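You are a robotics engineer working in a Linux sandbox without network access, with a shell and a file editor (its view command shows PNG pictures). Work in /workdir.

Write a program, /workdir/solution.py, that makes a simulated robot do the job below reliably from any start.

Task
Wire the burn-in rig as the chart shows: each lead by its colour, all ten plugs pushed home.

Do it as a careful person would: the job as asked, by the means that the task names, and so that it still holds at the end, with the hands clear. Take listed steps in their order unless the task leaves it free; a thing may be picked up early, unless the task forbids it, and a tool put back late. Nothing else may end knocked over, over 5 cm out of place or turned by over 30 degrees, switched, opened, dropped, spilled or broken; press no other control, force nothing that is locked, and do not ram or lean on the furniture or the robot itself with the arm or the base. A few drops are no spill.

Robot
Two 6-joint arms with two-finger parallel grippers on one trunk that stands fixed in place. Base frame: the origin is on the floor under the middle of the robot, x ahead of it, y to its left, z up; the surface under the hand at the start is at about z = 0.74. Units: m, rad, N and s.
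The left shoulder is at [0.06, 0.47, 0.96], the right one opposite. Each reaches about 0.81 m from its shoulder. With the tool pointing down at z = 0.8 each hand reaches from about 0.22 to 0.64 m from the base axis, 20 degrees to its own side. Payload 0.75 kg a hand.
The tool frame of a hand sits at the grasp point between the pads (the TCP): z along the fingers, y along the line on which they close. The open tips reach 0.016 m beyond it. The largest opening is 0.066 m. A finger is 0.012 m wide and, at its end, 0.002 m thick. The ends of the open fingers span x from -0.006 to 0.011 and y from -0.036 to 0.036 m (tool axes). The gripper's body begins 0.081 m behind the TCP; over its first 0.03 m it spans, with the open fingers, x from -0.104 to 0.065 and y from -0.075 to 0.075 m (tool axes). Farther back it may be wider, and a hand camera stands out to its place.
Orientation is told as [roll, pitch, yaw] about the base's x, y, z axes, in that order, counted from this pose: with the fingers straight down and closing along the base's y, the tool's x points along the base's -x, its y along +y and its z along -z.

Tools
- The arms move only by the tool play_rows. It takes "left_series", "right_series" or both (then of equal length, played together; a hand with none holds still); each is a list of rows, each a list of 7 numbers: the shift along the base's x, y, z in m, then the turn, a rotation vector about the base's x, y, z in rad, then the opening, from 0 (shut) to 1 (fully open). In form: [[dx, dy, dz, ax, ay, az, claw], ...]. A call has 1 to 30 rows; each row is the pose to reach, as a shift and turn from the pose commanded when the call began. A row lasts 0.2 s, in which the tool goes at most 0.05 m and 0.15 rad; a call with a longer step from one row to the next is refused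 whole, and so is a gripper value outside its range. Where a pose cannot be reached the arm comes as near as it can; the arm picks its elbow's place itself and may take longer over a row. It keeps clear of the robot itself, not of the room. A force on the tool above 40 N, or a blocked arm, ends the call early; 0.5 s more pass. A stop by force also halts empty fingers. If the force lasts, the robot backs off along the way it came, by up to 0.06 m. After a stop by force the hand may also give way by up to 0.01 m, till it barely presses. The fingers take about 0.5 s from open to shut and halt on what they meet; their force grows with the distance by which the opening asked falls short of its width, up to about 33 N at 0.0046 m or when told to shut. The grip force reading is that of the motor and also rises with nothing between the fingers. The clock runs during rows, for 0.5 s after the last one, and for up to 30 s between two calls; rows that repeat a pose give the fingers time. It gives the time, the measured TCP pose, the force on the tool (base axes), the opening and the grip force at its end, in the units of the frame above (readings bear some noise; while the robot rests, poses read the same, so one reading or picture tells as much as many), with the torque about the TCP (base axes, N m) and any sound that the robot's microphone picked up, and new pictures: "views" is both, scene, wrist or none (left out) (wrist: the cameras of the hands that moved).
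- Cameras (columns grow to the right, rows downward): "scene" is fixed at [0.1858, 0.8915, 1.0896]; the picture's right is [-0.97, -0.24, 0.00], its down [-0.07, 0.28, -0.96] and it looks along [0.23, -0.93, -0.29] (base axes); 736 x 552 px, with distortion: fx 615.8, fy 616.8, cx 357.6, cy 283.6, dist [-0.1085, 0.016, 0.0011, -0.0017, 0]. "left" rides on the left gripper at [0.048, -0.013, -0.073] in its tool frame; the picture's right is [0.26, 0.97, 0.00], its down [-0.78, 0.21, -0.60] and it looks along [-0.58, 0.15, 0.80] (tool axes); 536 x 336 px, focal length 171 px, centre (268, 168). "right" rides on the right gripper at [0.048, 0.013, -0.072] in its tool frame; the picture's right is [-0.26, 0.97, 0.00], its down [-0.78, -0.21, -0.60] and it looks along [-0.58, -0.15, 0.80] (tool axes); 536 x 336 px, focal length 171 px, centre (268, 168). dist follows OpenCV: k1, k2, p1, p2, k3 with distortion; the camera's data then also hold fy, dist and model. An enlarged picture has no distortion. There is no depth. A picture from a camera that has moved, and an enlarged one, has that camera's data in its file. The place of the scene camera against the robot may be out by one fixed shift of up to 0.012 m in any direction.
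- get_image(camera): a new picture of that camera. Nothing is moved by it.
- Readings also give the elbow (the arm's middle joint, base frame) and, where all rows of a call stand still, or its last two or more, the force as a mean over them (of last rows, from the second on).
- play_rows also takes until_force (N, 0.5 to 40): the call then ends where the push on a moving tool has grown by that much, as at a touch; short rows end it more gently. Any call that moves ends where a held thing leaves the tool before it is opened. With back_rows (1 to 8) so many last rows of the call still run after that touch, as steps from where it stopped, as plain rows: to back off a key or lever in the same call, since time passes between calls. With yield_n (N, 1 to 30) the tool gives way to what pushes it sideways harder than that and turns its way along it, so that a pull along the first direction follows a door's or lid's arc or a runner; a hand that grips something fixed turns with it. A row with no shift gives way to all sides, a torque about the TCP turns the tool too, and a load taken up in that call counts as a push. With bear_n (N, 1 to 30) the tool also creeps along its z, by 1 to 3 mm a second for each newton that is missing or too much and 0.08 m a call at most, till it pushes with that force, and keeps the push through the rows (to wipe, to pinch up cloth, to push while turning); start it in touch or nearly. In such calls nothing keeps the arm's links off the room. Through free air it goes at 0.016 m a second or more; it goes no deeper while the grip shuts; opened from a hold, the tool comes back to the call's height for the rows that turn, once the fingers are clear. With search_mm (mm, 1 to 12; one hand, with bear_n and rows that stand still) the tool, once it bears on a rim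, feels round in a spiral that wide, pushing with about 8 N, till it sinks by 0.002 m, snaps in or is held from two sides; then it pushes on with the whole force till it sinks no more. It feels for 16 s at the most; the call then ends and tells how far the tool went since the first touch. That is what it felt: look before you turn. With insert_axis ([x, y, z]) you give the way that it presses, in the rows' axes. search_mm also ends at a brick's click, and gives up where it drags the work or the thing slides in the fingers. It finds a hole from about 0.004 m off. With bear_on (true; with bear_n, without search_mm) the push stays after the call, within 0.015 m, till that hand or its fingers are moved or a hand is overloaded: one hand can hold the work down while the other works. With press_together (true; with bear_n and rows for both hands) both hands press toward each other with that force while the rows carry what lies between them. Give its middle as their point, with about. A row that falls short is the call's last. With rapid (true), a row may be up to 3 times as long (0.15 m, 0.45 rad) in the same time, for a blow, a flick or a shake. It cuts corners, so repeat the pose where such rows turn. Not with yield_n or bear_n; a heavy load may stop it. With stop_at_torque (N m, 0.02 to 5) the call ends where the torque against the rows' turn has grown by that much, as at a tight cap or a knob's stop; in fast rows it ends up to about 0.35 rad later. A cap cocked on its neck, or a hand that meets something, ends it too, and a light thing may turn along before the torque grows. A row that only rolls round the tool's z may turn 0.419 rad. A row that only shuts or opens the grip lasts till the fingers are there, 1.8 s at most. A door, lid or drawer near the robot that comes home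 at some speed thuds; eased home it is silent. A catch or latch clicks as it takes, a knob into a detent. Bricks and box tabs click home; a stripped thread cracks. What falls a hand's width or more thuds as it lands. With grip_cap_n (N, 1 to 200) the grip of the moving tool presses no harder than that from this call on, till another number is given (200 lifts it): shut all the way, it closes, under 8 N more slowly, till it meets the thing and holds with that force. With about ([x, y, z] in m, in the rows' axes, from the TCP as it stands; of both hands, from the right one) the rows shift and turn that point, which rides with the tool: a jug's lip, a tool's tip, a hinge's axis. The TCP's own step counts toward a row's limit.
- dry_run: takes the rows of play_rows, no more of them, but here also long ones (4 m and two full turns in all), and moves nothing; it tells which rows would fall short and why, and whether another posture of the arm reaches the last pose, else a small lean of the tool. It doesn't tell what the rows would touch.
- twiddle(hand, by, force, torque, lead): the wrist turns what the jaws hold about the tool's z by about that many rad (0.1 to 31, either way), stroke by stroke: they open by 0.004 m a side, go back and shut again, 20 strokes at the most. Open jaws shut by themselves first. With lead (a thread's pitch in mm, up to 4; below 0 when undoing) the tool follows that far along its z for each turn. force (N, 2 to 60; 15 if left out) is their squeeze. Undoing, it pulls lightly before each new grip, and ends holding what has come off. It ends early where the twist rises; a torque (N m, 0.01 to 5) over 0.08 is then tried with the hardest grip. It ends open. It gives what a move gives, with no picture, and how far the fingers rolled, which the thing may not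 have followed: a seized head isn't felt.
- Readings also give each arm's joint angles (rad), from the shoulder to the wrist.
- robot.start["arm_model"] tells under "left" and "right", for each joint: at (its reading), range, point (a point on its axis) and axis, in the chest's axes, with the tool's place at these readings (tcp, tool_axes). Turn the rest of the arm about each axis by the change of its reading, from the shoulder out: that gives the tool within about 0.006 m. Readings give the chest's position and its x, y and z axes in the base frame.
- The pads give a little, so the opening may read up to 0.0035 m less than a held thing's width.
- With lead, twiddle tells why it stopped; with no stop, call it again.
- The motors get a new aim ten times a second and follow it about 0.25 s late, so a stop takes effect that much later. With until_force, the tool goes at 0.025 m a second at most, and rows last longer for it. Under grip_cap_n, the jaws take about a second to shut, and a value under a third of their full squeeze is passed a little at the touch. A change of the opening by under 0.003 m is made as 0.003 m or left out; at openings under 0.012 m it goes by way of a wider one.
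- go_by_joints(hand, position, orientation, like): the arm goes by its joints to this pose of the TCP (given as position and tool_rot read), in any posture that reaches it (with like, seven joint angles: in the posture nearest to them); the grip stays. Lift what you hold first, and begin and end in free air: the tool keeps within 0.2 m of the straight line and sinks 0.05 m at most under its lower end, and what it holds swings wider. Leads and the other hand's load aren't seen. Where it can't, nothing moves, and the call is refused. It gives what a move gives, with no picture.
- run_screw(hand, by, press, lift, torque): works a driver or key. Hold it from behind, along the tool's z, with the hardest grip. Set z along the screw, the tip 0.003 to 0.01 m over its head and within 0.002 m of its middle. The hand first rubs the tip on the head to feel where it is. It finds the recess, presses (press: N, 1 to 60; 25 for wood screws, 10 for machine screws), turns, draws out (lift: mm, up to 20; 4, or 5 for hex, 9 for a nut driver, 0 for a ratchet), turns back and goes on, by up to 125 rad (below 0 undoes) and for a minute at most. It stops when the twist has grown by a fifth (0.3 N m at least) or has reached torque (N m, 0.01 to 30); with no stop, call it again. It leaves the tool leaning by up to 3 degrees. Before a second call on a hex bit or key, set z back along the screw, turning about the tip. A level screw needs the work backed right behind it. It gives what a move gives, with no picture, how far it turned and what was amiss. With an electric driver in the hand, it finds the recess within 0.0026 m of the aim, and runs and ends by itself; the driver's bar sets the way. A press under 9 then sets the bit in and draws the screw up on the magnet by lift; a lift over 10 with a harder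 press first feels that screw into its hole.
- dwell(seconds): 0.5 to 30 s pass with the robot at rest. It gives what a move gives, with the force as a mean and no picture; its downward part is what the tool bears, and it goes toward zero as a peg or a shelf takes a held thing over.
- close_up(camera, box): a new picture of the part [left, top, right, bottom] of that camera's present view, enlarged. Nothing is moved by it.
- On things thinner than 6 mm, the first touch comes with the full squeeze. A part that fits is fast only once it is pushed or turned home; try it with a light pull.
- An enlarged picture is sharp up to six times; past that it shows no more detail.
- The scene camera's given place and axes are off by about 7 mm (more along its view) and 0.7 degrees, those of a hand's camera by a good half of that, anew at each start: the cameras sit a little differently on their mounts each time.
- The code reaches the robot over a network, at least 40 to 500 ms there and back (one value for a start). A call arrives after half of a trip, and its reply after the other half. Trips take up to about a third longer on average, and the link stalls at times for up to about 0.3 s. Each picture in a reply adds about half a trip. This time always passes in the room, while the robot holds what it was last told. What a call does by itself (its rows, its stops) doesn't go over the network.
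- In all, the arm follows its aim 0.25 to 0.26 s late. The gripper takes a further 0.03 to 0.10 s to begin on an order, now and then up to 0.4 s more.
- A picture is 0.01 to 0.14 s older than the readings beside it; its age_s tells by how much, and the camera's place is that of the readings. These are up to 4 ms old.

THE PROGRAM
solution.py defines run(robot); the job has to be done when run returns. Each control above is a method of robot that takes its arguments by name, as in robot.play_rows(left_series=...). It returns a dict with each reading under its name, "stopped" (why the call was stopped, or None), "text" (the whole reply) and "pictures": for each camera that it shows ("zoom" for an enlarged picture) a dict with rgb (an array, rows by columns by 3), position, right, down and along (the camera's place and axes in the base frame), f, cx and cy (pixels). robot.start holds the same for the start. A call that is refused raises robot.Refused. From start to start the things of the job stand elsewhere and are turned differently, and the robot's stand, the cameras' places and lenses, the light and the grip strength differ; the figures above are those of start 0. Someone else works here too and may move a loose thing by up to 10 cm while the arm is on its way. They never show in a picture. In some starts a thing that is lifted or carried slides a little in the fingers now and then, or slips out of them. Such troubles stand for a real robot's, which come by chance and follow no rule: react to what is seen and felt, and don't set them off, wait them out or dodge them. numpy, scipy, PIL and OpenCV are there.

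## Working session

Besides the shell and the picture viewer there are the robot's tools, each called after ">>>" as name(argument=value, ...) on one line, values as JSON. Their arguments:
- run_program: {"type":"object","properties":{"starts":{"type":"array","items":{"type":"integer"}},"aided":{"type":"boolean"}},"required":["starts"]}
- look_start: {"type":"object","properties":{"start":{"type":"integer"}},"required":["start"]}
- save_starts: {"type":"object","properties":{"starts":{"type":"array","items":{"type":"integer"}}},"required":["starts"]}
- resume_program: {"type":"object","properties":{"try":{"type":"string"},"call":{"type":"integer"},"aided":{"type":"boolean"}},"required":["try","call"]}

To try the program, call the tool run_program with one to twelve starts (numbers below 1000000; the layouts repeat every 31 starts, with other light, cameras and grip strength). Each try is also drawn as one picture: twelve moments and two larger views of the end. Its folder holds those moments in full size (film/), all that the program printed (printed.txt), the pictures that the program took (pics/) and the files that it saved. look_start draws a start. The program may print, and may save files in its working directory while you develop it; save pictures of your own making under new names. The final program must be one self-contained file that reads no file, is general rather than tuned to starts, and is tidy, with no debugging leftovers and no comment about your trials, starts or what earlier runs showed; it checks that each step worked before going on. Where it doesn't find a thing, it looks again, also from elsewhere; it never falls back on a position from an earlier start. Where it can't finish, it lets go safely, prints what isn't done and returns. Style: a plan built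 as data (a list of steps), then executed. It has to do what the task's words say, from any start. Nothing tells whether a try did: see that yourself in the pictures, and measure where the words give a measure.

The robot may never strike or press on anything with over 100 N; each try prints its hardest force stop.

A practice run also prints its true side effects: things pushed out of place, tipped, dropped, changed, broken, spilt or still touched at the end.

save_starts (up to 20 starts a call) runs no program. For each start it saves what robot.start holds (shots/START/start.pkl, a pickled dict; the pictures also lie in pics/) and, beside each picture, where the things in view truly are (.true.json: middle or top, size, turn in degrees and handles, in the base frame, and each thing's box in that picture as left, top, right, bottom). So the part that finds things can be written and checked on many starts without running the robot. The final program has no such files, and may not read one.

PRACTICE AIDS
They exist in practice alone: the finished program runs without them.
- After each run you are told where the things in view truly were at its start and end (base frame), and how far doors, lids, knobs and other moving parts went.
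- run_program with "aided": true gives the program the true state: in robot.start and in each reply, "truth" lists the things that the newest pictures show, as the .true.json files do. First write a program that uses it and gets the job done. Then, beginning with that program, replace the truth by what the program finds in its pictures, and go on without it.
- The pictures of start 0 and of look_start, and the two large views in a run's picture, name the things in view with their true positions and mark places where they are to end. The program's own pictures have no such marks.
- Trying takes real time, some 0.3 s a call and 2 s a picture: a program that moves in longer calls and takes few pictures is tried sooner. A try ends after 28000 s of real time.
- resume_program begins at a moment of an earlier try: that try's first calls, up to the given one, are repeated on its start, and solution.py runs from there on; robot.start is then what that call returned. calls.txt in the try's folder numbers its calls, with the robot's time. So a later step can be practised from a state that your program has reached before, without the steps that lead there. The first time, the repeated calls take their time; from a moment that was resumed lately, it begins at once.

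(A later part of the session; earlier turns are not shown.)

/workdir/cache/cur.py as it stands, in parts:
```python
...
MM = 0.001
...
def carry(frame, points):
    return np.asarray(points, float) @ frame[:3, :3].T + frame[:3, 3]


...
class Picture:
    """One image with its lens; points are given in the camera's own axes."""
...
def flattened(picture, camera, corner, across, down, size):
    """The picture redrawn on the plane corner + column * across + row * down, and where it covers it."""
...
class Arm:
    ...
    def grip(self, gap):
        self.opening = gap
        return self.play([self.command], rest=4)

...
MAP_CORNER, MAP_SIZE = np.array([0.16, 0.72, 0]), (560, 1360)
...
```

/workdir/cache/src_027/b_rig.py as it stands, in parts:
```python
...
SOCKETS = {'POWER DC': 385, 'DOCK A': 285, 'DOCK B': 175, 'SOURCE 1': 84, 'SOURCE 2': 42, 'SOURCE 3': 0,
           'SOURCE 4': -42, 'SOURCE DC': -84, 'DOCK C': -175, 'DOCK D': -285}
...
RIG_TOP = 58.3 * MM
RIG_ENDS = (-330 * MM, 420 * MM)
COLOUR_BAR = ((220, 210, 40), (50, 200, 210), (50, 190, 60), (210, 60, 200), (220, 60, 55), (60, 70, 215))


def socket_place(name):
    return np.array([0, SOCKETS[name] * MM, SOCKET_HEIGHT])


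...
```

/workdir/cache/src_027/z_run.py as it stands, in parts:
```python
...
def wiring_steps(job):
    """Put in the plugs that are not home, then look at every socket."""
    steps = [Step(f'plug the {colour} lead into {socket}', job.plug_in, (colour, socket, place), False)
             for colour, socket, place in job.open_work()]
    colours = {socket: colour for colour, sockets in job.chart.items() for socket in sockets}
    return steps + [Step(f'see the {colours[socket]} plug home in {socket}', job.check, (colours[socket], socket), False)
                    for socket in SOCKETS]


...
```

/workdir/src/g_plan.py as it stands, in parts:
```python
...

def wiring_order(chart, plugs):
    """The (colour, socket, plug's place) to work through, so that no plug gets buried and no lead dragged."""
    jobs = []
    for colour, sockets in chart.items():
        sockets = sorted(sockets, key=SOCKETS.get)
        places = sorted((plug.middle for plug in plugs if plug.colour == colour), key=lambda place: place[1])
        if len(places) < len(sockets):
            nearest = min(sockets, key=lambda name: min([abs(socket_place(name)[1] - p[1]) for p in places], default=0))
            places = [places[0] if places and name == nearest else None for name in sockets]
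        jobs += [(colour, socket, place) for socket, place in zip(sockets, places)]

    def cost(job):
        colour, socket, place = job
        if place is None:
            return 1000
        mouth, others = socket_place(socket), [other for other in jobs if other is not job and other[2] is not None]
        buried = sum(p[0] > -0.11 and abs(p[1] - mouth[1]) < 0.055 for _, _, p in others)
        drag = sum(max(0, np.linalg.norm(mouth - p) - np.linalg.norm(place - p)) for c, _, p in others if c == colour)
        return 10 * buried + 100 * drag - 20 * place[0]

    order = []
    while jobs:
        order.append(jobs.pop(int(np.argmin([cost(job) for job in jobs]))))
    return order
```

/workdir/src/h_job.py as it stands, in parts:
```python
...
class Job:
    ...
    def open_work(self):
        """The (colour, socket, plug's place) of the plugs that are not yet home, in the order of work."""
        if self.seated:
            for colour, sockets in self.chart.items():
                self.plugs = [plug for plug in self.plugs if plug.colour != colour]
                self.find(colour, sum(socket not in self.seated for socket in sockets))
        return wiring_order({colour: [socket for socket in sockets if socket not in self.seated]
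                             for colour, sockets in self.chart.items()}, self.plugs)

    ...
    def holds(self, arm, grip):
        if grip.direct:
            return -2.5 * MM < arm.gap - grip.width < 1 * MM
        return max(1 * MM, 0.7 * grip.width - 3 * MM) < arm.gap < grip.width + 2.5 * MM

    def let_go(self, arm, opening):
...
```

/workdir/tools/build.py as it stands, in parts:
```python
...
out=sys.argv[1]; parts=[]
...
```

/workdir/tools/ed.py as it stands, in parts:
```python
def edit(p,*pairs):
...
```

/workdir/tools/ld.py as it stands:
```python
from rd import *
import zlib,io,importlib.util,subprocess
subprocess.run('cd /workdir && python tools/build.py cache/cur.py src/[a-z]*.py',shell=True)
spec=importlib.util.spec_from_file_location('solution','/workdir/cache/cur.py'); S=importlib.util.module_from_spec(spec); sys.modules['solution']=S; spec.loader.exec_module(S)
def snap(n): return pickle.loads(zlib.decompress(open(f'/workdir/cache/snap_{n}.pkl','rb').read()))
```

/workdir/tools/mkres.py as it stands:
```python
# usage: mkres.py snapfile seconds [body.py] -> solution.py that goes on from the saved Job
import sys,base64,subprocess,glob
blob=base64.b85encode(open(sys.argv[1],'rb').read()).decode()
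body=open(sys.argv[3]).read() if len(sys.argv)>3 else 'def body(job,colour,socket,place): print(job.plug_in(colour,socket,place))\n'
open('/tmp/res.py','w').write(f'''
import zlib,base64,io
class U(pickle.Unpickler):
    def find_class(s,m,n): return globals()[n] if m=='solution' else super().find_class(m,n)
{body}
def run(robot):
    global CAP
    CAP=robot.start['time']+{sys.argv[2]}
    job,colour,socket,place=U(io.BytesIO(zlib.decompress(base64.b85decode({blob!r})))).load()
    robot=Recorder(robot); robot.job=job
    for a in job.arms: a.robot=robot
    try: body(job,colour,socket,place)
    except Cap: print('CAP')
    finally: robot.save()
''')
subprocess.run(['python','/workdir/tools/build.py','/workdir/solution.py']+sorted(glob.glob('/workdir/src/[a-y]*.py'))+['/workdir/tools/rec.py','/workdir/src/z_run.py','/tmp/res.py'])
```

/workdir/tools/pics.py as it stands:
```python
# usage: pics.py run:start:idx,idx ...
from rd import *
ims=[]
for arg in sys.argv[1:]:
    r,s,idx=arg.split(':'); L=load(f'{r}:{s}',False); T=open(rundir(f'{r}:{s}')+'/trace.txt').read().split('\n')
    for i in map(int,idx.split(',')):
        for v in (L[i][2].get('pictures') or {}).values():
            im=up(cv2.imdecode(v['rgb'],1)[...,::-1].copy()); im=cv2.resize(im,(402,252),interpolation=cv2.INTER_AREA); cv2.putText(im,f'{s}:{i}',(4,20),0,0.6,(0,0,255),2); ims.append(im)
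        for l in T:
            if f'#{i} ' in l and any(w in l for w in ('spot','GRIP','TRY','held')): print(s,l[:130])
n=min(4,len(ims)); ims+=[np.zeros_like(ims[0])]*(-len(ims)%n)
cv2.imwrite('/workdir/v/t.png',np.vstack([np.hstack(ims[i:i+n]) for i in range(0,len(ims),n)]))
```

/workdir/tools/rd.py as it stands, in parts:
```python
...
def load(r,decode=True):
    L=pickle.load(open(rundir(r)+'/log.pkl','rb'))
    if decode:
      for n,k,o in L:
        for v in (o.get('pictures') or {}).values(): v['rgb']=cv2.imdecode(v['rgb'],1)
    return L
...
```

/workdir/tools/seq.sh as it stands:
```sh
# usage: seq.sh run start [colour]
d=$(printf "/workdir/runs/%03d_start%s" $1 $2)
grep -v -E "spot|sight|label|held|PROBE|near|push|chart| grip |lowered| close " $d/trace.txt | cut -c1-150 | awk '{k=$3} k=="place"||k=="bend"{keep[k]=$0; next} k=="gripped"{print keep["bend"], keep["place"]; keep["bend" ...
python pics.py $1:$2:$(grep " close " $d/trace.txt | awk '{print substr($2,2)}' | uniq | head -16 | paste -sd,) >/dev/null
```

View /workdir/v/t.png

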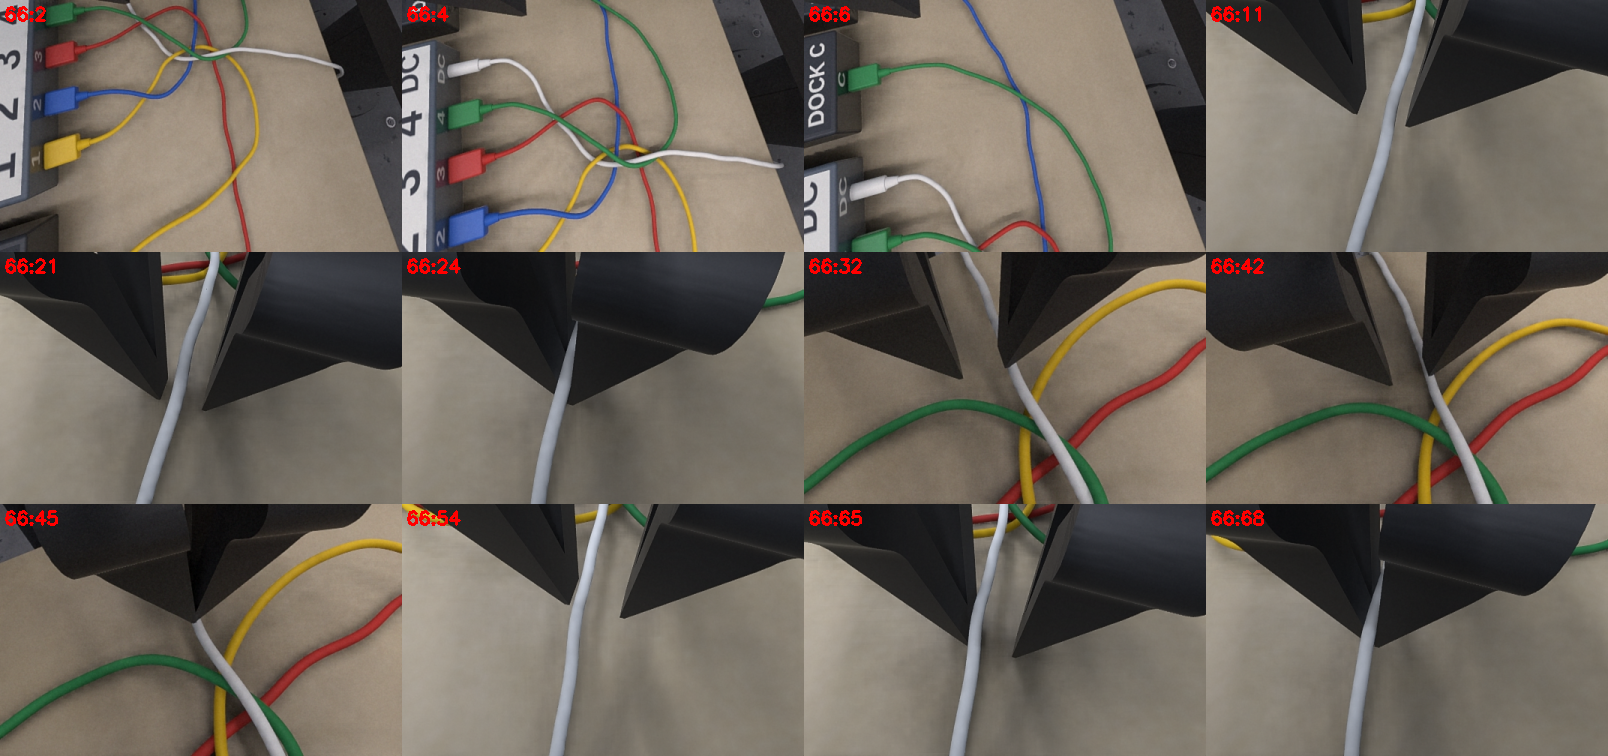

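```bash
cd /workdir/tools; cat > e.py <<'E'
from ed import edit
edit('h_job.py',("""        if grip.direct:
            return -2.5 * MM < arm.gap - grip.width < 1 * MM
        return max(1 * MM, 0.7 * grip.width - 3 * MM) < arm.gap < grip.width + 2.5 * MM
""","""        \"\"\"Whether the gap between the fingers suits the grip; the pads can close on a cord till there is none.\"\"\"
        if grip.direct:
            return -2.5 * MM < arm.gap - grip.width < 1 * MM
        return 0.7 * grip.width - 3 * MM < arm.gap < grip.width + 2.5 * MM
"""))
edit('g_plan.py',(("def wiring_order(",None),'''def wiring_order(chart, plugs):
    """The (colour, socket, plug) to work through, so that no plug gets buried, dragged or pushed off the table."""
    jobs = []
    for colour, sockets in chart.items():
        sockets = sorted(sockets, key=SOCKETS.get)
        ends = sorted((plug for plug in plugs if plug.colour == colour), key=lambda plug: plug.middle[1])
        if len(ends) < len(sockets):
            nearest = min(sockets, key=lambda name: sum(abs(socket_place(name)[1] - end.middle[1]) for end in ends))
            ends = [ends[0] if ends and name == nearest else None for name in sockets]
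        jobs += [(colour, socket, plug) for socket, plug in zip(sockets, ends)]

    def cost(job):
        colour, socket, plug = job
        if plug is None:
            return 1000
        mouth, others = socket_place(socket), [other for _, _, other in jobs if other not in (plug, None)]
        buried = sum(other.middle[0] > -0.11 and abs(other.middle[1] - mouth[1]) < 0.055 for other in others)
        drag = sum(max(0, np.linalg.norm(mouth - other.middle) - np.linalg.norm(plug.middle - other.middle))
                   for other in others if other.colour == colour)
        at_risk = carry(plug.frame, 0.07 * X)[0] < TABLE_EDGE
        return 10 * buried + 100 * drag - 20 * plug.middle[0] - 100 * at_risk

    order = []
    while jobs:
        order.append(jobs.pop(int(np.argmin([cost(job) for job in jobs]))))
    return order
'''))
edit('b_rig.py',("RIG_ENDS = (-330 * MM, 420 * MM)\n","RIG_ENDS = (-330 * MM, 420 * MM)\nTABLE_EDGE = -275 * MM\n"))
edit('h_job.py',("(colour, socket, plug's place) of","(colour, socket, plug) of"))
edit('z_run.py',("(colour, socket, place), False)\n             for colour, socket, place in","(colour, socket, plug and plug.middle), False)\n             for colour, socket, plug in"))
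E
python e.py; grep -n "arm.gap > 1" ../src/h_job.py; python - <<'E'
# the table's edge in the rig's frame, over layouts
from ld import *
for r in ('45:66','45:88','45:82','45:59','45:62','45:61'):
    L=load(r,False); out=[]
    for n,k,o in L[15:60]:
        if n=='close_up' and 'state' in o:
            v=o['pictures']['zoom']; p=S.Picture(dict(v,rgb=cv2.imdecode(v['rgb'],1)))
            im,seen=S.flattened(p,o['state']['camera'],S.MAP_CORNER,-S.MM*S.Y,-S.MM*S.X,S.MAP_SIZE[::-1])
            beige=(im[...,0]>1.05*im[...,2])&(im[...,1]>90)
            cols=np.flatnonzero(seen[460]&seen[400])
            if len(cols)>30: out.append(160-int(np.median([np.flatnonzero(beige[:,c]).max() for c in cols if beige[:,c].any()])))
    print(r,out)
E
```

```text
290:        if arm.gap > 1 * MM and arm.tool[0, 3] < -0.035 and arm.tool[2, 3] > 0.025:
45:66 [-289, -288, -288, -288, -289, -289, -289, -290, -289]
45:88 []
45:82 [-289, -285, -287, -286, -288, -285, -288, -287, -288]
45:59 [-269, -269, -281, -285, -278, -275, -276, -272, -274]
45:62 [-288, -288, -289, -288, -288, -288, -288, -288, -288]
45:61 [-280, -283, -286, -287, -281, -277, -275, -274, -279]
```

```bash
cd /workdir/tools; sed -i 's/^TABLE_EDGE = -275 \* MM/TABLE_EDGE = -289 * MM/' ../src/b_rig.py; sed -i 's/carry(plug.frame, 0.07 \* X)\[0\] < TABLE_EDGE/carry(plug.frame, 0.08 * X)[0] < TABLE_EDGE/' ../src/g_plan.py; python mkres.py ../cache/snap_45_66_575.pkl 1300
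```

```text
(no output)
```

>>> resume_program(try="045_start66", call=575)

```text
start 66: the program ran to its end; ended at 2413 s after 603 calls; force stops 0; side effects: none; picture: runs/047_start66/film.png
truly, at the start (base frame, m): red lead middle [0.382, 0.028, 0.743]; red plug middle [0.413, 0.298, 0.746], turned -7.0 degrees; red plug middle [0.351, -0.242, 0.746], turned 173.0 degrees; yellow lead middle [0.465, 0.103, 0.743]; yellow plug middle [0.488, 0.334, 0.746], turned -2.0 degrees; yellow plug middle [0.429, -0.125, 0.746], turned 171.0 degrees; green lead middle [0.291, 0.01, 0.743]; green plug middle [0.301, 0.281, 0.746], turned -2.0 degrees; green plug middle [0.281, -0.262, 0.746], turned 178.0 degrees; blue lead middle [0.42, -0.116, 0.743]; blue plug middle [0.413, 0.155, 0.746], turned 2.0 degrees; blue plug middle [0.428, -0.388, 0.746], turned -178.0 degrees; white lead middle [0.436, -0.158, 0.744]; white plug middle [0.256, 0.065, 0.746], turned 84.0 degrees; white plug middle [0.452, -0.498, 0.746], turned 179.0 degrees
truly, at the end (base frame, m): red lead middle [0.372, 0.084, 0.753]; red plug middle [0.493, 0.235, 0.77], turned -90.0 degrees; red plug middle [0.493, -0.05, 0.77], turned -89.0 degrees; yellow lead middle [0.394, 0.041, 0.755]; yellow plug middle [0.493, 0.125, 0.77], turned -91.0 degrees; yellow plug middle [0.493, 0.033, 0.77], turned -88.0 degrees; green lead middle [0.372, -0.11, 0.756]; green plug middle [0.493, -0.092, 0.77], turned -91.0 degrees; green plug middle [0.493, -0.225, 0.77], turned -90.0 degrees; blue lead middle [0.381, -0.155, 0.752]; blue plug middle [0.493, -0.008, 0.77], turned -91.0 degrees; blue plug middle [0.493, -0.335, 0.77], turned -90.0 degrees; white lead middle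 [0.271, 0.005, 0.661]; white plug middle [0.493, -0.133, 0.769], turned -92.0 degrees
CAP
```

```bash
cd /workdir/tools; sh seq.sh 47 66 | cut -c1-200
```

```text
1219 #49 NO GRIP None
1219 #49 TUG 15 [-0.3 0.1 0. ] ([-251.3 58.3 16.5] (left relay 14.00 0.35 0 0 13.00 8.50)) [-109.8 154.7 2. ] [-0.2 0.1 0. ]
1249 #49 gripped 0.70
1270 #49 laid 0.80 [-0.6 0.4 2.2 1.9 -1.4 2.9]
1385 #125 NO GRIP None
1385 #125 TUG 16 [-0.3 0.1 0. ] ([-239.2 94. 14.4] (left relay 14.00 0 3.14 0 13.00 8.50)) [-111.7 138.1 2. ] [-0.2 0.1 0. ]
1410 #125 gripped 0.30
1431 #125 laid 0.30 [ 0.7 1.7 0.2 3.2 -4. -0.5]
1539 #198 NO GRIP None
1539 #198 TUG 16 [-0.3 0.1 0. ] ([-246.1 86.2 14.4] (left relay 14.00 0 3.14 0 13.00 8.50)) [-119. 129. 2.] [-0.2 0.1 0. ]
1565 #198 gripped 0.30
1585 #198 laid 0.30 [ 1.7 -0.6 0.6 0.2 -2.4 5.3]
1694 #271 NO GRIP None
1694 #271 TUG 15 [-0.3 0.1 0. ] ([-239.6 83.6 14.4] (left relay 14.00 0 3.14 0 13.00 8.50)) [-112.6 125.9 2. ] [-0.2 0.1 0. ]
1719 #271 gripped 0.00
1733 #271 laid 0.00 [ 3.3 -0.2 2.9 -3.1 -6.8 -1.8]
1842 #338 NO GRIP None
1842 #338 TUG 15 [-0.3 0.1 0. ] ([-219.3 71.4 14.4] (left relay 14.00 0 3.14 0 13.00 8.50)) [-88.7 121.7 2. ] [-0.2 0.1 0. ]
1867 #338 gripped 1.20
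1888 #338 laid 1.20 [ 0.8 2. -0.6 5. -0.9 5.3]
1997 #411 NO GRIP None
1997 #411 TUG 15 [-0.3 0.1 0. ] ([-236.9 74.1 14.4] (left relay 14.00 0 3.14 0 13.00 8.50)) [-125.1 146.7 2. ] [-0.2 0.1 0. ]
2023 #411 gripped 0.00
2038 #411 laid 0.00 [ 0.3 -0.1 1.2 -0. -0.7 -2.9]
2145 #479 NO GRIP None
2145 #479 TUG 15 [-0.3 0.1 0. ] ([-237.9 80.7 14.4] (left relay 14.00 0 3.14 0 13.00 8.50)) [-126.1 153.7 2. ] [-0.2 0.1 0. ]
2173 #479 gripped 0.10
2188 #479 laid 0.10 [ 4.1 -0.3 1.7 -2.1 -9.9 4.2]
2295 #550 NO GRIP None
2295 #550 TUG 15 [-0.3 0.1 0. ] ([-239.1 83.5 14.4] (left relay 14.00 0 3.14 0 13.00 8.50)) [-112.4 121.4 2. ] [-0.2 0.1 0. ]
2314 #550 gripped 0.60
2330 #550 laid 0.60 [ 1.7 0.5 0.7 -1.4 0.8 1.3]
Traceback (most recent call last):
  File "/workdir/tools/pics.py", line 6, in <module>
    for i in map(int,idx.split(',')):
             ~~~^^^^^^^^^^^^^^^^^^^^
ValueError: invalid literal for int() with base 10: ''
```

```bash
cd /workdir; sh dev.sh; cp solution.py cache/dev_048.py; cat src/d_hand.py src/fb_chart.py
```

```text
from c_arm import *
# ---------------------------------------------------------------- the fingers in the picture

# A finger's outline as its camera sees it: forward edge, tip, rear edge.  Tool axes, y outward from the pad, mm.
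FINGER_OUTLINE = np.array([[-23.5, 6.3, -45], [-0.7, -0.2, 16], [9.2, 0.25, 17.4], [17.8, 23.2, -30]])


def finger_edges(gap):
    """Points on both fingers' outlines, their directions, and a point inside the finger for each."""
    points, tangents, cores = [], [], []
    for side in (1, -1):
        corners = (FINGER_OUTLINE * MM + gap / 2 * Y) * [1, side, 1]
        for start, end, count in zip(corners, corners[1:], (24, 6, 24)):
            points.append(start + (end - start) * np.linspace(0.1, 0.9, count)[:, None])
            tangents += [unit(end - start)] * count
            cores += [corners.mean(0)] * count
    return np.concatenate(points), np.array(tangents), np.array(cores)


def finger_lines(picture, seat, gap):
    points, tangents, cores = finger_edges(gap)
    pixels, ahead, inside = (picture.pixels(carry(inverse(seat), p)) for p in (points, points + MM * tangents, cores))
    normals = unit(ahead - pixels)[:, ::-1] * [1, -1]
    return points, pixels, normals * np.sign((normals * (pixels - inside)).sum(1))[:, None]


def measure_fingers(views, seat, reach):
    for picture, gap in views:
        points, pixels, normals = finger_lines(picture, seat, gap)
        offsets, found = nearest_edges(picture.grey, pixels, normals, max(1.5, reach * picture.focal / 0.08), 25)
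        found &= picture.shows(carry(inverse(seat), points), 3)
        yield picture, points[found], normals[found], offsets[found], np.full(found.sum(), 0.3)


def find_seat(views, stated):
    """Where the camera truly sits on the tool, from pictures of the fingers against the table."""
    shifts = np.mgrid[-14:15:2, -14:15:2, -14:15:2].reshape(3, -1).T * MM
    score = np.zeros(len(shifts))
    for picture, gap in views:
        points, _, normals = finger_lines(picture, stated, gap)
        pixels = picture.pixels(carry(inverse(stated), points - shifts[:, None]))
        smooth = cv2.GaussianBlur(picture.grey, (0, 0), 1.5)
        score += np.clip(sample(smooth, pixels + 3 * normals) - sample(smooth, pixels - 3 * normals), 0, 80).sum(1)
    seat = shifted(stated, shifts[np.argmax(score)])
    return fit_camera(seat, seat[:3, 3], np.diag(ARM_SPREAD[9:] ** -2.0),
                      lambda camera, reach: measure_fingers(views, camera, reach), np.array([2.5, 1.5, 1, 0.7]) * MM)


def finger_bounds(height):
    """A finger's cross-section so far above its tip: front and rear x, and inner and outer y from its pad."""
    return -0.7 * MM - 0.375 * height, 9.2 * MM + 0.2 * height, 0.1 * height, 2 * MM + 0.46 * height


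def past_fingers(seat, gap, local):
    """Which of the far points, given in the camera's axes, can be seen past the fingers."""
    x, y, z = carry(seat, unit(local)[:, None] * np.arange(30, 115, 4)[:, None] * MM).T
    height, margin = 16.5 * MM - z, 2.5 * MM
    front, rear, inner, outer = finger_bounds(height)
    y = abs(y) - gap / 2
    return ~((height > -margin) & (x > front - margin) & (x < rear + margin)
             & (y > inner - margin) & (y < outer + margin)).any(0)
from f_find import *
# ---------------------------------------------------------------- the chart

# Where the labels' print lies: across in lengths of a line from its left end, and down in rows from the line.
LABEL_MIDDLES = (-0.36, 1.365)
LABEL_FACE = np.stack(np.meshgrid(np.linspace(-0.34, 0.34, 230), np.linspace(-0.44, 0.12, 52)), -1)
CHART_OUTLINE = np.array([(across, down) for across in (-0.85, 1.85) for down in (-0.9, 4.6)])


def word_pattern(ink):
    """The inked part of an image at a standard size, scaled so that patterns can be compared by their product."""
    left, top, width, height = cv2.boundingRect(np.uint8(ink > 0.5))
    pattern = cv2.GaussianBlur(cv2.resize(ink[top:top + height, left:left + width], (64, 24)), (0, 0), 1.2)
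    return unit((pattern - pattern.mean(1, keepdims=True)).ravel())


def printed(word):
    ink, right = np.zeros((110, 110 * len(word) + 60), np.float32), 5
    for letter in word:
        loops = glyph(letter, 0, 0, 100)
        cv2.fillPoly(ink, [np.int32(loop * [1, -1] + [right - loops[0][:, 0].min(), 55]) for loop in loops], 1)
        right += np.ptp(loops[0][:, 0]) + 13
    return word_pattern(ink)


def read_label(face):
    """The socket that a label names, or None."""
    low, high = np.percentile(face, [25, 97])
    ink = np.clip((face - low) / max(high - low, 20), 0, 1)
    columns = np.flatnonzero((ink > 0.5).sum(0) > 2)
    if len(columns) < 60:
        return None
    space = np.argmax(np.diff(columns))
    words = [word_pattern(ink[:, first:last + 1]) for first, last in (columns[[0, space]], columns[[space + 1, -1]])]
    likeness = {name: np.array([printed(word) @ seen for word, seen in zip(name.split(), words)]) for name in SOCKETS}
    second, best = sorted(likeness, key=lambda name: likeness[name].sum())[-2:]
    trace('label', best, tuple(likeness[best]), second, tuple(likeness[second]))  # DEV
    return best if likeness[best].min() > 0.6 and (likeness[best] - likeness[second]).sum() > 0.08 else None


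def drawn_lines(strength):
    """The left and right ends of the largest long patches in a colour's map."""
    _, marks, stats, _ = cv2.connectedComponentsWithStats(np.uint8(strength > 0.5))
    areas = stats[1:, cv2.CC_STAT_AREA]
    for mark in [index + 1 for index in np.argsort(-areas)[:4] if areas[index] > 100]:
        pixels = np.argwhere(marks == mark)[:, ::-1].astype(float)
        middle = pixels.mean(0)
        normal, way = np.linalg.eigh(np.cov(pixels.T))[1].T
        way = way * np.sign(way[0])
        along, across = (pixels - middle) @ way, (pixels - middle) @ normal
        core = along[abs(across) < 1.5]
        if len(core) and 5 * np.ptp(across) < np.ptp(core) < 12 * np.ptp(across):
            yield middle + np.outer([core.min() - 0.5, core.max() + 0.5], way)


def chart_layouts(picture):
    """The ways that the chart may lie in a hand's picture: the colours of its rows, and a map from it to pixels.

    The chart is found by its coloured lines.  The white one, which is hard to see, takes the row that they leave.
    """
    image = np.ascontiguousarray(picture.rgb[::-1, ::-1])
    palest = image.min(2)
    maps = colour_maps(image / np.median(image[palest >= np.percentile(palest, 90)], 0))
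    choices = [[(colour, ends) for ends in drawn_lines(maps[colour])] for colour in TINTS if colour != 'white']
    for lines, gap in itertools.product(itertools.product(*choices), range(len(TINTS))):
        colours, ends = zip(*sorted(lines, key=lambda line: line[1][:, 1].sum()))
        grid = np.array([(end, row) for row in range(len(TINTS)) if row != gap for end in (0, 1)], float)
        pixels = picture.size - 1 - np.concatenate(ends)
        warp = cv2.findHomography(grid, pixels)[0]
        if warp is not None and abs(cv2.perspectiveTransform(grid[None], warp) - pixels).max() < 2:
            yield colours[:gap] + ('white',) + colours[gap:], warp


def chart_labels(picture, colours, warp):
    """The sockets that the chart names, as {(colour, end of its line): socket}."""
    labels, brightness = {}, picture.rgb.max(2)
    for (row, colour), end in itertools.product(enumerate(colours), (0, 1)):
        pixels = cv2.perspectiveTransform(LABEL_FACE + [LABEL_MIDDLES[end], row], warp)
        if ((pixels > 0) & (pixels < picture.size)).all():
            labels[colour, end] = read_label(sample(brightness, pixels))
    return {place: socket for place, socket in labels.items() if socket}
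```

>>> run_program(starts=[35,97,128,76,77,78,79,80,83,84,85,86])

```text
start 35: the program ran to its end; ended at 1228 s after 626 calls; force stops 0; side effects: none; picture: runs/048_start35/film.png
truly, at the start (base frame, m): red lead middle [0.382, 0.028, 0.743]; red plug middle [0.412, 0.298, 0.746], turned -6.0 degrees; red plug middle [0.351, -0.242, 0.746], turned 174.0 degrees; yellow lead middle [0.465, 0.104, 0.743]; yellow plug middle [0.488, 0.334, 0.746], turned -2.0 degrees; yellow plug middle [0.429, -0.125, 0.746], turned 171.0 degrees; green lead middle [0.291, 0.01, 0.743]; green plug middle [0.301, 0.281, 0.746], turned -2.0 degrees; green plug middle [0.281, -0.262, 0.746], turned 178.0 degrees; blue lead middle [0.42, -0.116, 0.743]; blue plug middle [0.413, 0.155, 0.746], turned 2.0 degrees; blue plug middle [0.428, -0.387, 0.746], turned -178.0 degrees; white lead middle [0.436, -0.158, 0.744]; white plug middle [0.256, 0.065, 0.746], turned 84.0 degrees; white plug middle [0.452, -0.498, 0.746], turned 179.0 degrees
truly, at the end (base frame, m): red lead middle [0.374, 0.067, 0.752]; red plug middle [0.493, 0.234, 0.77], turned -86.0 degrees; red plug middle [0.493, -0.05, 0.77], turned -90.0 degrees; yellow lead middle [0.376, 0.066, 0.753]; yellow plug middle [0.492, 0.126, 0.769], turned -92.0 degrees; yellow plug middle [0.493, 0.033, 0.77], turned -87.0 degrees; green lead middle [0.354, -0.148, 0.753]; green plug middle [0.493, -0.092, 0.77], turned -91.0 degrees; green plug middle [0.493, -0.225, 0.77], turned -90.0 degrees; blue lead middle [0.377, -0.162, 0.751]; blue plug middle [0.493, -0.007, 0.77], turned -91.0 degrees; blue plug middle [0.493, -0.334, 0.77], turned -91.0 degrees; white lead middle [0.397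, 0.086, 0.75]; white plug middle [0.493, 0.335, 0.77], turned -90.0 degrees; white plug middle [0.493, -0.134, 0.77], turned 91.0 degrees
10 of 10 plugs are home.

start 97: the program ran to its end; ended at 1025 s after 618 calls; force stops 0; side effects: none; picture: runs/048_start97/film.png
truly, at the start (base frame, m): red lead middle [0.382, 0.028, 0.743]; red plug middle [0.412, 0.298, 0.746], turned -6.0 degrees; red plug middle [0.351, -0.242, 0.746], turned 174.0 degrees; yellow lead middle [0.465, 0.104, 0.743]; yellow plug middle [0.488, 0.334, 0.746], turned -2.0 degrees; yellow plug middle [0.429, -0.125, 0.746], turned 171.0 degrees; green lead middle [0.291, 0.01, 0.743]; green plug middle [0.301, 0.281, 0.746], turned -2.0 degrees; green plug middle [0.281, -0.262, 0.746], turned 178.0 degrees; blue lead middle [0.42, -0.116, 0.743]; blue plug middle [0.413, 0.155, 0.746], turned 2.0 degrees; blue plug middle [0.428, -0.387, 0.746], turned -178.0 degrees; white lead middle [0.436, -0.158, 0.744]; white plug middle [0.256, 0.065, 0.746], turned 84.0 degrees; white plug middle [0.452, -0.498, 0.746], turned 179.0 degrees
truly, at the end (base frame, m): red lead middle [0.378, 0.069, 0.752]; red plug middle [0.493, 0.235, 0.77], turned -89.0 degrees; red plug middle [0.493, -0.05, 0.77], turned -90.0 degrees; yellow lead middle [0.377, 0.067, 0.755]; yellow plug middle [0.493, 0.125, 0.77], turned -90.0 degrees; yellow plug middle [0.493, 0.034, 0.77], turned -89.0 degrees; green lead middle [0.354, -0.148, 0.752]; green plug middle [0.493, -0.092, 0.77], turned -91.0 degrees; green plug middle [0.493, -0.225, 0.769], turned -89.0 degrees; blue lead middle [0.378, -0.163, 0.752]; blue plug middle [0.493, -0.007, 0.77], turned -91.0 degrees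; blue plug middle [0.493, -0.335, 0.77], turned -90.0 degrees; white lead middle [0.392, 0.089, 0.75]; white plug middle [0.493, 0.335, 0.77], turned -90.0 degrees; white plug middle [0.494, -0.134, 0.77], turned 90.0 degrees
10 of 10 plugs are home.

start 128: the program ran to its end; ended at 1411 s after 668 calls; force stops 0; side effects: none; picture: runs/048_start128/film.png
truly, at the start (base frame, m): red lead middle [0.382, 0.028, 0.743]; red plug middle [0.412, 0.298, 0.746], turned -6.0 degrees; red plug middle [0.351, -0.242, 0.746], turned 174.0 degrees; yellow lead middle [0.465, 0.104, 0.743]; yellow plug middle [0.488, 0.334, 0.746], turned -2.0 degrees; yellow plug middle [0.429, -0.125, 0.746], turned 171.0 degrees; green lead middle [0.291, 0.01, 0.743]; green plug middle [0.301, 0.281, 0.746], turned -2.0 degrees; green plug middle [0.281, -0.262, 0.746], turned 178.0 degrees; blue lead middle [0.42, -0.116, 0.743]; blue plug middle [0.413, 0.155, 0.746], turned 2.0 degrees; blue plug middle [0.428, -0.387, 0.746], turned -178.0 degrees; white lead middle [0.436, -0.158, 0.744]; white plug middle [0.256, 0.065, 0.746], turned 84.0 degrees; white plug middle [0.452, -0.498, 0.746], turned 179.0 degrees
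truly, at the end (base frame, m): red lead middle [0.38, 0.063, 0.752]; red plug middle [0.493, 0.235, 0.77], turned -89.0 degrees; red plug middle [0.493, -0.05, 0.77], turned -90.0 degrees; yellow lead middle [0.377, 0.065, 0.755]; yellow plug middle [0.492, 0.126, 0.77], turned -91.0 degrees; yellow plug middle [0.493, 0.034, 0.77], turned -88.0 degrees; green lead middle [0.355, -0.148, 0.753]; green plug middle [0.493, -0.092, 0.77], turned -91.0 degrees; green plug middle [0.493, -0.225, 0.77], turned -90.0 degrees; blue lead middle [0.376, -0.164, 0.751]; blue plug middle [0.493, -0.007, 0.77], turned -91.0 degrees; blue plug middle [0.493, -0.334, 0.77], turned -90.0 degrees; white lead middle [0.393, 0.091, 0.749]; white plug middle [0.493, 0.335, 0.77], turned -90.0 degrees; white plug middle [0.493, -0.134, 0.77], turned 90.0 degrees
10 of 10 plugs are home.

start 76: the program ran to its end; ended at 1018 s after 635 calls; force stops 0; side effects: none; picture: runs/048_start76/film.png
truly, at the start (base frame, m): red lead middle [0.32, 0.01, 0.743]; red plug middle [0.261, 0.271, 0.746], turned 5.0 degrees; red plug middle [0.36, -0.254, 0.746], turned 173.0 degrees; yellow lead middle [0.487, -0.006, 0.743]; yellow plug middle [0.497, 0.226, 0.746], turned -2.0 degrees; yellow plug middle [0.476, -0.237, 0.746], turned 177.0 degrees; green lead middle [0.312, -0.103, 0.743]; green plug middle [0.296, 0.163, 0.746], turned 17.0 degrees; green plug middle [0.352, -0.366, 0.746], turned -154.0 degrees; blue lead middle [0.454, -0.202, 0.743]; blue plug middle [0.461, 0.069, 0.746], turned -2.0 degrees; blue plug middle [0.447, -0.474, 0.746], turned 178.0 degrees; white lead middle [0.393, -0.095, 0.742]; white plug middle [0.411, 0.261, 0.746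], turned -3.0 degrees; white plug middle [0.375, -0.451, 0.746], turned 177.0 degrees
truly, at the end (base frame, m): red lead middle [0.369, 0.082, 0.752]; red plug middle [0.493, 0.235, 0.77], turned -90.0 degrees; red plug middle [0.493, -0.05, 0.77], turned -89.0 degrees; yellow lead middle [0.378, 0.075, 0.754]; yellow plug middle [0.493, 0.125, 0.77], turned -90.0 degrees; yellow plug middle [0.493, 0.033, 0.77], turned -88.0 degrees; green lead middle [0.354, -0.159, 0.752]; green plug middle [0.493, -0.092, 0.77], turned -89.0 degrees; green plug middle [0.493, -0.225, 0.77], turned -90.0 degrees; blue lead middle [0.391, -0.143, 0.751]; blue plug middle [0.493, -0.008, 0.77], turned -91.0 degrees; blue plug middle [0.493, -0.334, 0.769], turned -92.0 degrees; white lead middle [0.395, 0.049, 0.749]; white plug middle [0.494, 0.335, 0.77], turned -89.0 degrees; white plug middle [0.494, -0.134, 0.77], turned -89.0 degrees
10 of 10 plugs are home.

start 77: the program ran to its end; ended at 1021 s after 648 calls; force stops 0; side effects: none; picture: runs/048_start77/film.png
truly, at the start (base frame, m): red lead middle [0.311, 0.057, 0.743]; red plug middle [0.331, 0.328, 0.746], turned -4.0 degrees; red plug middle [0.29, -0.214, 0.746], turned 176.0 degrees; yellow lead middle [0.415, 0.067, 0.744]; yellow plug middle [0.407, 0.297, 0.746], turned -2.0 degrees; yellow plug middle [0.393, -0.16, 0.748], turned 165.0 degrees; green lead middle [0.241, -0.083, 0.743]; green plug middle [0.24, 0.189, 0.746], turned 0.0 degrees; green plug middle [0.241, -0.354, 0.746], turned -180.0 degrees; blue lead middle [0.401, -0.058, 0.743]; blue plug middle [0.442, 0.206, 0.746], turned 5.0 degrees; blue plug middle [0.352, -0.324, 0.746], turned 171.0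 degrees; white lead middle [0.397, -0.094, 0.743]; white plug middle [0.347, 0.259, 0.746], turned 7.0 degrees; white plug middle [0.449, -0.447, 0.746], turned -169.0 degrees
truly, at the end (base frame, m): red lead middle [0.319, 0.084, 0.752]; red plug middle [0.442, 0.235, 0.77], turned -89.0 degrees; red plug middle [0.443, -0.05, 0.77], turned -89.0 degrees; yellow lead middle [0.329, 0.09, 0.757]; yellow plug middle [0.443, 0.126, 0.77], turned -92.0 degrees; yellow plug middle [0.443, 0.034, 0.77], turned -90.0 degrees; green lead middle [0.305, -0.147, 0.752]; green plug middle [0.443, -0.092, 0.77], turned -91.0 degrees; green plug middle [0.443, -0.225, 0.77], turned -90.0 degrees; blue lead middle [0.399, -0.129, 0.75]; blue plug middle [0.443, -0.008, 0.77], turned -89.0 degrees; blue plug middle [0.443, -0.335, 0.77], turned -90.0 degrees; white lead middle [0.327, 0.066, 0.751]; white plug middle [0.444, 0.335, 0.77], turned 93.0 degrees; white plug middle [0.444, -0.134, 0.77], turned -90.0 degrees
10 of 10 plugs are home.

start 78: the program ran to its end; ended at 987 s after 626 calls; force stops 0; side effects: none; picture: runs/048_start78/film.png
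truly, at the start (base frame, m): red lead middle [0.257, 0.023, 0.743]; red plug middle [0.28, 0.294, 0.746], turned -5.0 degrees; red plug middle [0.235, -0.247, 0.746], turned 175.0 degrees; yellow lead middle [0.419, 0.078, 0.743]; yellow plug middle [0.439, 0.306, 0.746], turned -14.0 degrees; yellow plug middle [0.418, -0.153, 0.746], turned 179.0 degrees; green lead middle [0.213, -0.049, 0.743]; green plug middle [0.203, 0.223, 0.746], turned 2.0 degrees; green plug middle [0.223, -0.32, 0.746], turned -178.0 degrees; blue lead middle [0.404, -0.105, 0.743]; blue plug middle [0.445, 0.162, 0.746], turned -3.0 degrees; blue plug middle [0.364, -0.373, 0.746], turned 173.0 degrees; white lead middle [0.344, -0.107, 0.742]; white plug middle [0.339, 0.249, 0.746], turned 1.0 degrees; white plug middle [0.349, -0.464, 0.746], turned -177.0 degrees
truly, at the end (base frame, m): red lead middle [0.318, 0.093, 0.753]; red plug middle [0.443, 0.235, 0.77], turned -89.0 degrees; red plug middle [0.443, -0.05, 0.77], turned -90.0 degrees; yellow lead middle [0.332, 0.058, 0.754]; yellow plug middle [0.443, 0.125, 0.77], turned -90.0 degrees; green lead middle [0.304, -0.158, 0.753]; green plug middle [0.443, -0.092, 0.77], turned -89.0 degrees; green plug middle [0.443, -0.225, 0.77], turned -90.0 degrees; blue lead middle [0.329, -0.156, 0.752]; blue plug middle [0.443, -0.007, 0.769], turned -92.0 degrees; blue plug middle [0.443, -0.334, 0.77], turned -92.0 degrees; white lead middle [0.324, 0.063, 0.751]; white plug middle [0.444, 0.335, 0.77], turned -90.0 degrees; white plug middle [0.444, -0.134, 0.77], turned -90.0 degrees
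10 of 10 plugs are home.

start 79: the program ran to its end; ended at 1008 s after 633 calls; force stops 0; side effects: none; picture: runs/048_start79/film.png
truly, at the start (base frame, m): red lead middle [0.321, -0.071, 0.743]; red plug middle [0.347, 0.199, 0.746], turned -6.0 degrees; red plug middle [0.294, -0.341, 0.746], turned 174.0 degrees; yellow lead middle [0.396, 0.01, 0.743]; yellow plug middle [0.386, 0.242, 0.746], turned 3.0 degrees; yellow plug middle [0.419, -0.22, 0.748], turned -170.0 degrees; green plug middle [0.216, 0.193, 0.746], turned 0.0 degrees; green plug middle [0.215, -0.35, 0.746], turned 180.0 degrees; blue lead middle [0.412, -0.186, 0.743]; blue plug middle [0.419, 0.085, 0.746], turned -2.0 degrees; blue plug middle [0.404, -0.458, 0.746], turned 178.0 degrees; white lead middle [0.439, -0.169, 0.742]; white plug middle [0.44, 0.188, 0.746], turned 0.0 degrees; white plug middle [0.437, -0.526, 0.746], turned 180.0 degrees
truly, at the end (base frame, m): red lead middle [0.318, 0.038, 0.753]; red plug middle [0.443, 0.185, 0.77], turned -90.0 degrees; red plug middle [0.442, -0.1, 0.771], turned -89.0 degrees; yellow lead middle [0.333, 0.0, 0.752]; yellow plug middle [0.442, 0.075, 0.769], turned -89.0 degrees; yellow plug middle [0.443, -0.016, 0.77], turned -89.0 degrees; green lead middle [0.304, -0.208, 0.752]; green plug middle [0.443, -0.142, 0.77], turned -90.0 degrees; green plug middle [0.443, -0.275, 0.77], turned -90.0 degrees; blue lead middle [0.378, -0.217, 0.749]; blue plug middle [0.443, -0.057, 0.77], turned -91.0 degrees; blue plug middle [0.444, -0.385, 0.77], turned -90.0 degrees; white lead middle [0.374, 0.001, 0.752]; white plug middle [0.443, 0.285, 0.77], turned 89.0 degrees; white plug middle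 [0.444, -0.184, 0.77], turned -90.0 degrees
10 of 10 plugs are home.

start 80: the program ran to its end; ended at 1053 s after 607 calls; force stops 0; side effects: none; picture: runs/048_start80/film.png
truly, at the start (base frame, m): red lead middle [0.324, 0.119, 0.743]; red plug middle [0.304, 0.389, 0.746], turned 4.0 degrees; red plug middle [0.345, -0.152, 0.746], turned -176.0 degrees; yellow lead middle [0.46, 0.142, 0.743]; yellow plug middle [0.469, 0.374, 0.746], turned -2.0 degrees; yellow plug middle [0.45, -0.089, 0.746], turned 178.0 degrees; green lead middle [0.271, 0.053, 0.743]; green plug middle [0.287, 0.324, 0.746], turned -3.0 degrees; green plug middle [0.255, -0.218, 0.746], turned 177.0 degrees; blue lead middle [0.42, 0.053, 0.743]; blue plug middle [0.428, 0.325, 0.746], turned -5.0 degrees; blue plug middle [0.424, -0.218, 0.746], turned -178.0 degrees; white lead middle [0.389, 0.115, 0.742]; white plug middle [0.412, 0.471, 0.746], turned -4.0 degrees; white plug middle [0.367, -0.241, 0.746], turned 176.0 degrees
truly, at the end (base frame, m): red lead middle [0.37, 0.228, 0.752]; red plug middle [0.493, 0.385, 0.77], turned -90.0 degrees; red plug middle [0.493, 0.1, 0.77], turned -90.0 degrees; yellow lead middle [0.376, 0.205, 0.767]; yellow plug middle [0.493, 0.275, 0.77], turned 90.0 degrees; yellow plug middle [0.493, 0.184, 0.77], turned -90.0 degrees; green lead middle [0.354, -0.001, 0.753]; green plug middle [0.493, 0.058, 0.77], turned -91.0 degrees; green plug middle [0.493, -0.075, 0.77], turned -89.0 degrees; blue lead middle [0.376, -0.018, 0.751]; blue plug middle [0.493, 0.142, 0.77], turned -90.0 degrees; blue plug middle [0.493, -0.185, 0.77], turned -91.0 degrees; white lead middle [0.37, 0.219, 0.749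]; white plug middle [0.493, 0.485, 0.77], turned -89.0 degrees; white plug middle [0.493, 0.016, 0.77], turned -90.0 degrees
10 of 10 plugs are home.

start 83: the program ran to its end; ended at 1126 s after 694 calls; force stops 0; side effects: none; picture: runs/048_start83/film.png
truly, at the start (base frame, m): red lead middle [0.269, 0.068, 0.743]; red plug middle [0.322, 0.334, 0.746], turned -12.0 degrees; red plug middle [0.215, -0.198, 0.746], turned 169.0 degrees; yellow lead middle [0.414, 0.029, 0.743]; yellow plug middle [0.419, 0.26, 0.746], turned -1.0 degrees; yellow plug middle [0.409, -0.203, 0.746], turned 179.0 degrees; green lead middle [0.252, -0.032, 0.743]; green plug middle [0.266, 0.202, 0.746], turned -42.0 degrees; green plug middle [0.231, -0.267, 0.746], turned 141.0 degrees; blue lead middle [0.386, -0.195, 0.743]; blue plug middle [0.348, 0.074, 0.748], turned 6.0 degrees; blue plug middle [0.42, -0.465, 0.746], turned -174.0 degrees; white lead middle [0.343, -0.049, 0.742]; white plug middle [0.375, 0.306, 0.746], turned -5.0 degrees; white plug middle [0.311, -0.404, 0.746], turned 175.0 degrees
truly, at the end (base frame, m): red lead middle [0.317, 0.1, 0.753]; red plug middle [0.443, 0.235, 0.77], turned -89.0 degrees; red plug middle [0.443, -0.05, 0.77], turned -89.0 degrees; yellow lead middle [0.332, 0.051, 0.753]; yellow plug middle [0.443, 0.125, 0.769], turned -91.0 degrees; yellow plug middle [0.443, 0.033, 0.77], turned -86.0 degrees; green lead middle [0.305, -0.144, 0.753]; green plug middle [0.443, -0.092, 0.77], turned -91.0 degrees; green plug middle [0.443, -0.225, 0.77], turned -89.0 degrees; blue lead middle [0.33, -0.157, 0.751]; blue plug middle [0.443, -0.007, 0.77], turned -93.0 degrees; blue plug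 middle [0.443, -0.335, 0.77], turned -90.0 degrees; white lead middle [0.321, 0.067, 0.749]; white plug middle [0.443, 0.335, 0.769], turned -90.0 degrees; white plug middle [0.444, -0.134, 0.77], turned -90.0 degrees
10 of 10 plugs are home.

start 84: the program ran to its end; ended at 2302 s after 1078 calls; force stops 0; side effects: none; picture: runs/048_start84/film.png
truly, at the start (base frame, m): red lead middle [0.38, 0.044, 0.743]; red plug middle [0.421, 0.312, 0.746], turned -6.0 degrees; red plug middle [0.328, -0.223, 0.746], turned 166.0 degrees; yellow lead middle [0.478, 0.06, 0.743]; yellow plug middle [0.465, -0.17, 0.746], turned 176.0 degrees; green lead middle [0.395, -0.039, 0.743]; green plug middle [0.467, 0.222, 0.746], turned -14.0 degrees; green plug middle [0.334, -0.302, 0.746], turned 163.0 degrees; blue lead middle [0.427, -0.183, 0.744]; blue plug middle [0.493, 0.076, 0.746], turned -15.0 degrees; blue plug middle [0.395, -0.449, 0.746], turned -177.0 degrees; white lead middle [0.414, 0.041, 0.743]; white plug middle [0.352, 0.392, 0.746], turned 10.0 degrees; white plug middle [0.468, -0.312, 0.746], turned -173.0 degrees; wiring chart middle [0.831, -0.122, 0.873], turned -84.0 degrees
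truly, at the end (base frame, m): red lead middle [0.367, 0.089, 0.751]; red plug middle [0.493, 0.234, 0.77], turned -87.0 degrees; red plug middle [0.493, -0.05, 0.77], turned -90.0 degrees; yellow lead middle [0.436, 0.024, 0.764]; yellow plug middle [0.493, 0.124, 0.769], turned -88.0 degrees; yellow plug middle [0.493, 0.035, 0.77], turned -92.0 degrees; green lead middle [0.424, -0.096, 0.758]; green plug middle [0.492, -0.092, 0.77], turned 89.0 degrees; green plug middle [0.493, -0.225, 0.77], turned -91.0 degrees; blue lead middle [0.395, -0.164, 0.752]; blue plug middle [0.493, -0.008, 0.769], turned -90.0 degrees; blue plug middle [0.493, -0.335, 0.77], turned -89.0 degrees; white lead middle [0.347, 0.107, 0.754]; white plug middle [0.494, 0.335, 0.77], turned 91.0 degrees; white plug middle [0.266, 0.025, 0.746], turned -57.0 degrees
CAP 9

start 85: the program ran to its end; ended at 1194 s after 755 calls; force stops 0; side effects: none; picture: runs/048_start85/film.png
truly, at the start (base frame, m): red lead middle [0.294, 0.079, 0.743]; red plug middle [0.334, 0.346, 0.746], turned -10.0 degrees; red plug middle [0.254, -0.189, 0.746], turned 171.0 degrees; yellow lead middle [0.462, 0.137, 0.743]; yellow plug middle [0.475, 0.368, 0.746], turned -2.0 degrees; yellow plug middle [0.456, -0.094, 0.746], turned 178.0 degrees; green lead middle [0.3, -0.036, 0.743]; green plug middle [0.34, 0.231, 0.746], turned 1.0 degrees; green plug middle [0.255, -0.304, 0.746], turned 173.0 degrees; blue lead middle [0.435, -0.089, 0.743]; blue plug middle [0.474, 0.179, 0.748], turned -8.0 degrees; blue plug middle [0.398, -0.358, 0.746], turned 172.0 degrees; white lead middle [0.491, 0.147, 0.742]; white plug middle [0.502, 0.503, 0.746], turned -4.0 degrees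; white plug middle [0.46, -0.203, 0.746], turned 165.0 degrees
truly, at the end (base frame, m): red lead middle [0.367, 0.191, 0.754]; red plug middle [0.493, 0.335, 0.77], turned -90.0 degrees; red plug middle [0.493, 0.05, 0.77], turned -90.0 degrees; yellow lead middle [0.404, 0.15, 0.755]; yellow plug middle [0.493, 0.225, 0.769], turned -91.0 degrees; yellow plug middle [0.493, 0.134, 0.77], turned -90.0 degrees; green lead middle [0.354, -0.047, 0.753]; green plug middle [0.493, 0.009, 0.77], turned -93.0 degrees; green plug middle [0.492, -0.125, 0.77], turned -89.0 degrees; blue lead middle [0.374, -0.071, 0.751]; blue plug middle [0.492, 0.091, 0.769], turned -87.0 degrees; blue plug middle [0.493, -0.234, 0.77], turned -91.0 degrees; white lead middle [0.368, 0.223, 0.75]; white plug middle [0.493, 0.435, 0.769], turned -91.0 degrees; white plug middle [0.493, -0.034, 0.769], turned -90.0 degrees
10 of 10 plugs are home.

start 86: the program ran to its end; ended at 1247 s after 647 calls; force stops 0; side effects: none; picture: runs/048_start86/film.png
truly, at the start (base frame, m): red lead middle [0.282, 0.09, 0.743]; red plug middle [0.316, 0.359, 0.746], turned -7.0 degrees; red plug middle [0.268, -0.179, 0.746], turned -175.0 degrees; yellow lead middle [0.428, 0.049, 0.743]; yellow plug middle [0.433, 0.281, 0.746], turned -1.0 degrees; yellow plug middle [0.426, -0.183, 0.748], turned -180.0 degrees; green lead middle [0.222, 0.012, 0.743]; green plug middle [0.204, 0.283, 0.746], turned 4.0 degrees; green plug middle [0.244, -0.259, 0.746], turned -172.0 degrees; blue lead middle [0.391, -0.176, 0.743]; blue plug middle [0.357, 0.093, 0.746], turned 8.0 degrees; blue plug middle [0.43, -0.445, 0.746], turned -168.0 degrees; white lead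 middle [0.401, -0.076, 0.743]; white plug middle [0.348, 0.276, 0.746], turned 10.0 degrees; white plug middle [0.443, -0.43, 0.746], turned -164.0 degrees
truly, at the end (base frame, m): red lead middle [0.318, 0.093, 0.753]; red plug middle [0.443, 0.235, 0.77], turned -90.0 degrees; red plug middle [0.443, -0.05, 0.77], turned -90.0 degrees; yellow lead middle [0.326, 0.071, 0.751]; yellow plug middle [0.443, 0.126, 0.769], turned -92.0 degrees; yellow plug middle [0.443, 0.034, 0.77], turned -89.0 degrees; green lead middle [0.306, -0.141, 0.753]; green plug middle [0.443, -0.091, 0.77], turned -92.0 degrees; green plug middle [0.443, -0.225, 0.77], turned -90.0 degrees; blue lead middle [0.329, -0.157, 0.752]; blue plug middle [0.442, -0.007, 0.769], turned -91.0 degrees; blue plug middle [0.443, -0.334, 0.77], turned -91.0 degrees; white lead middle [0.33, 0.058, 0.752]; white plug middle [0.444, 0.335, 0.77], turned 91.0 degrees; white plug middle [0.444, -0.134, 0.77], turned -89.0 degrees
10 of 10 plugs are home.
```

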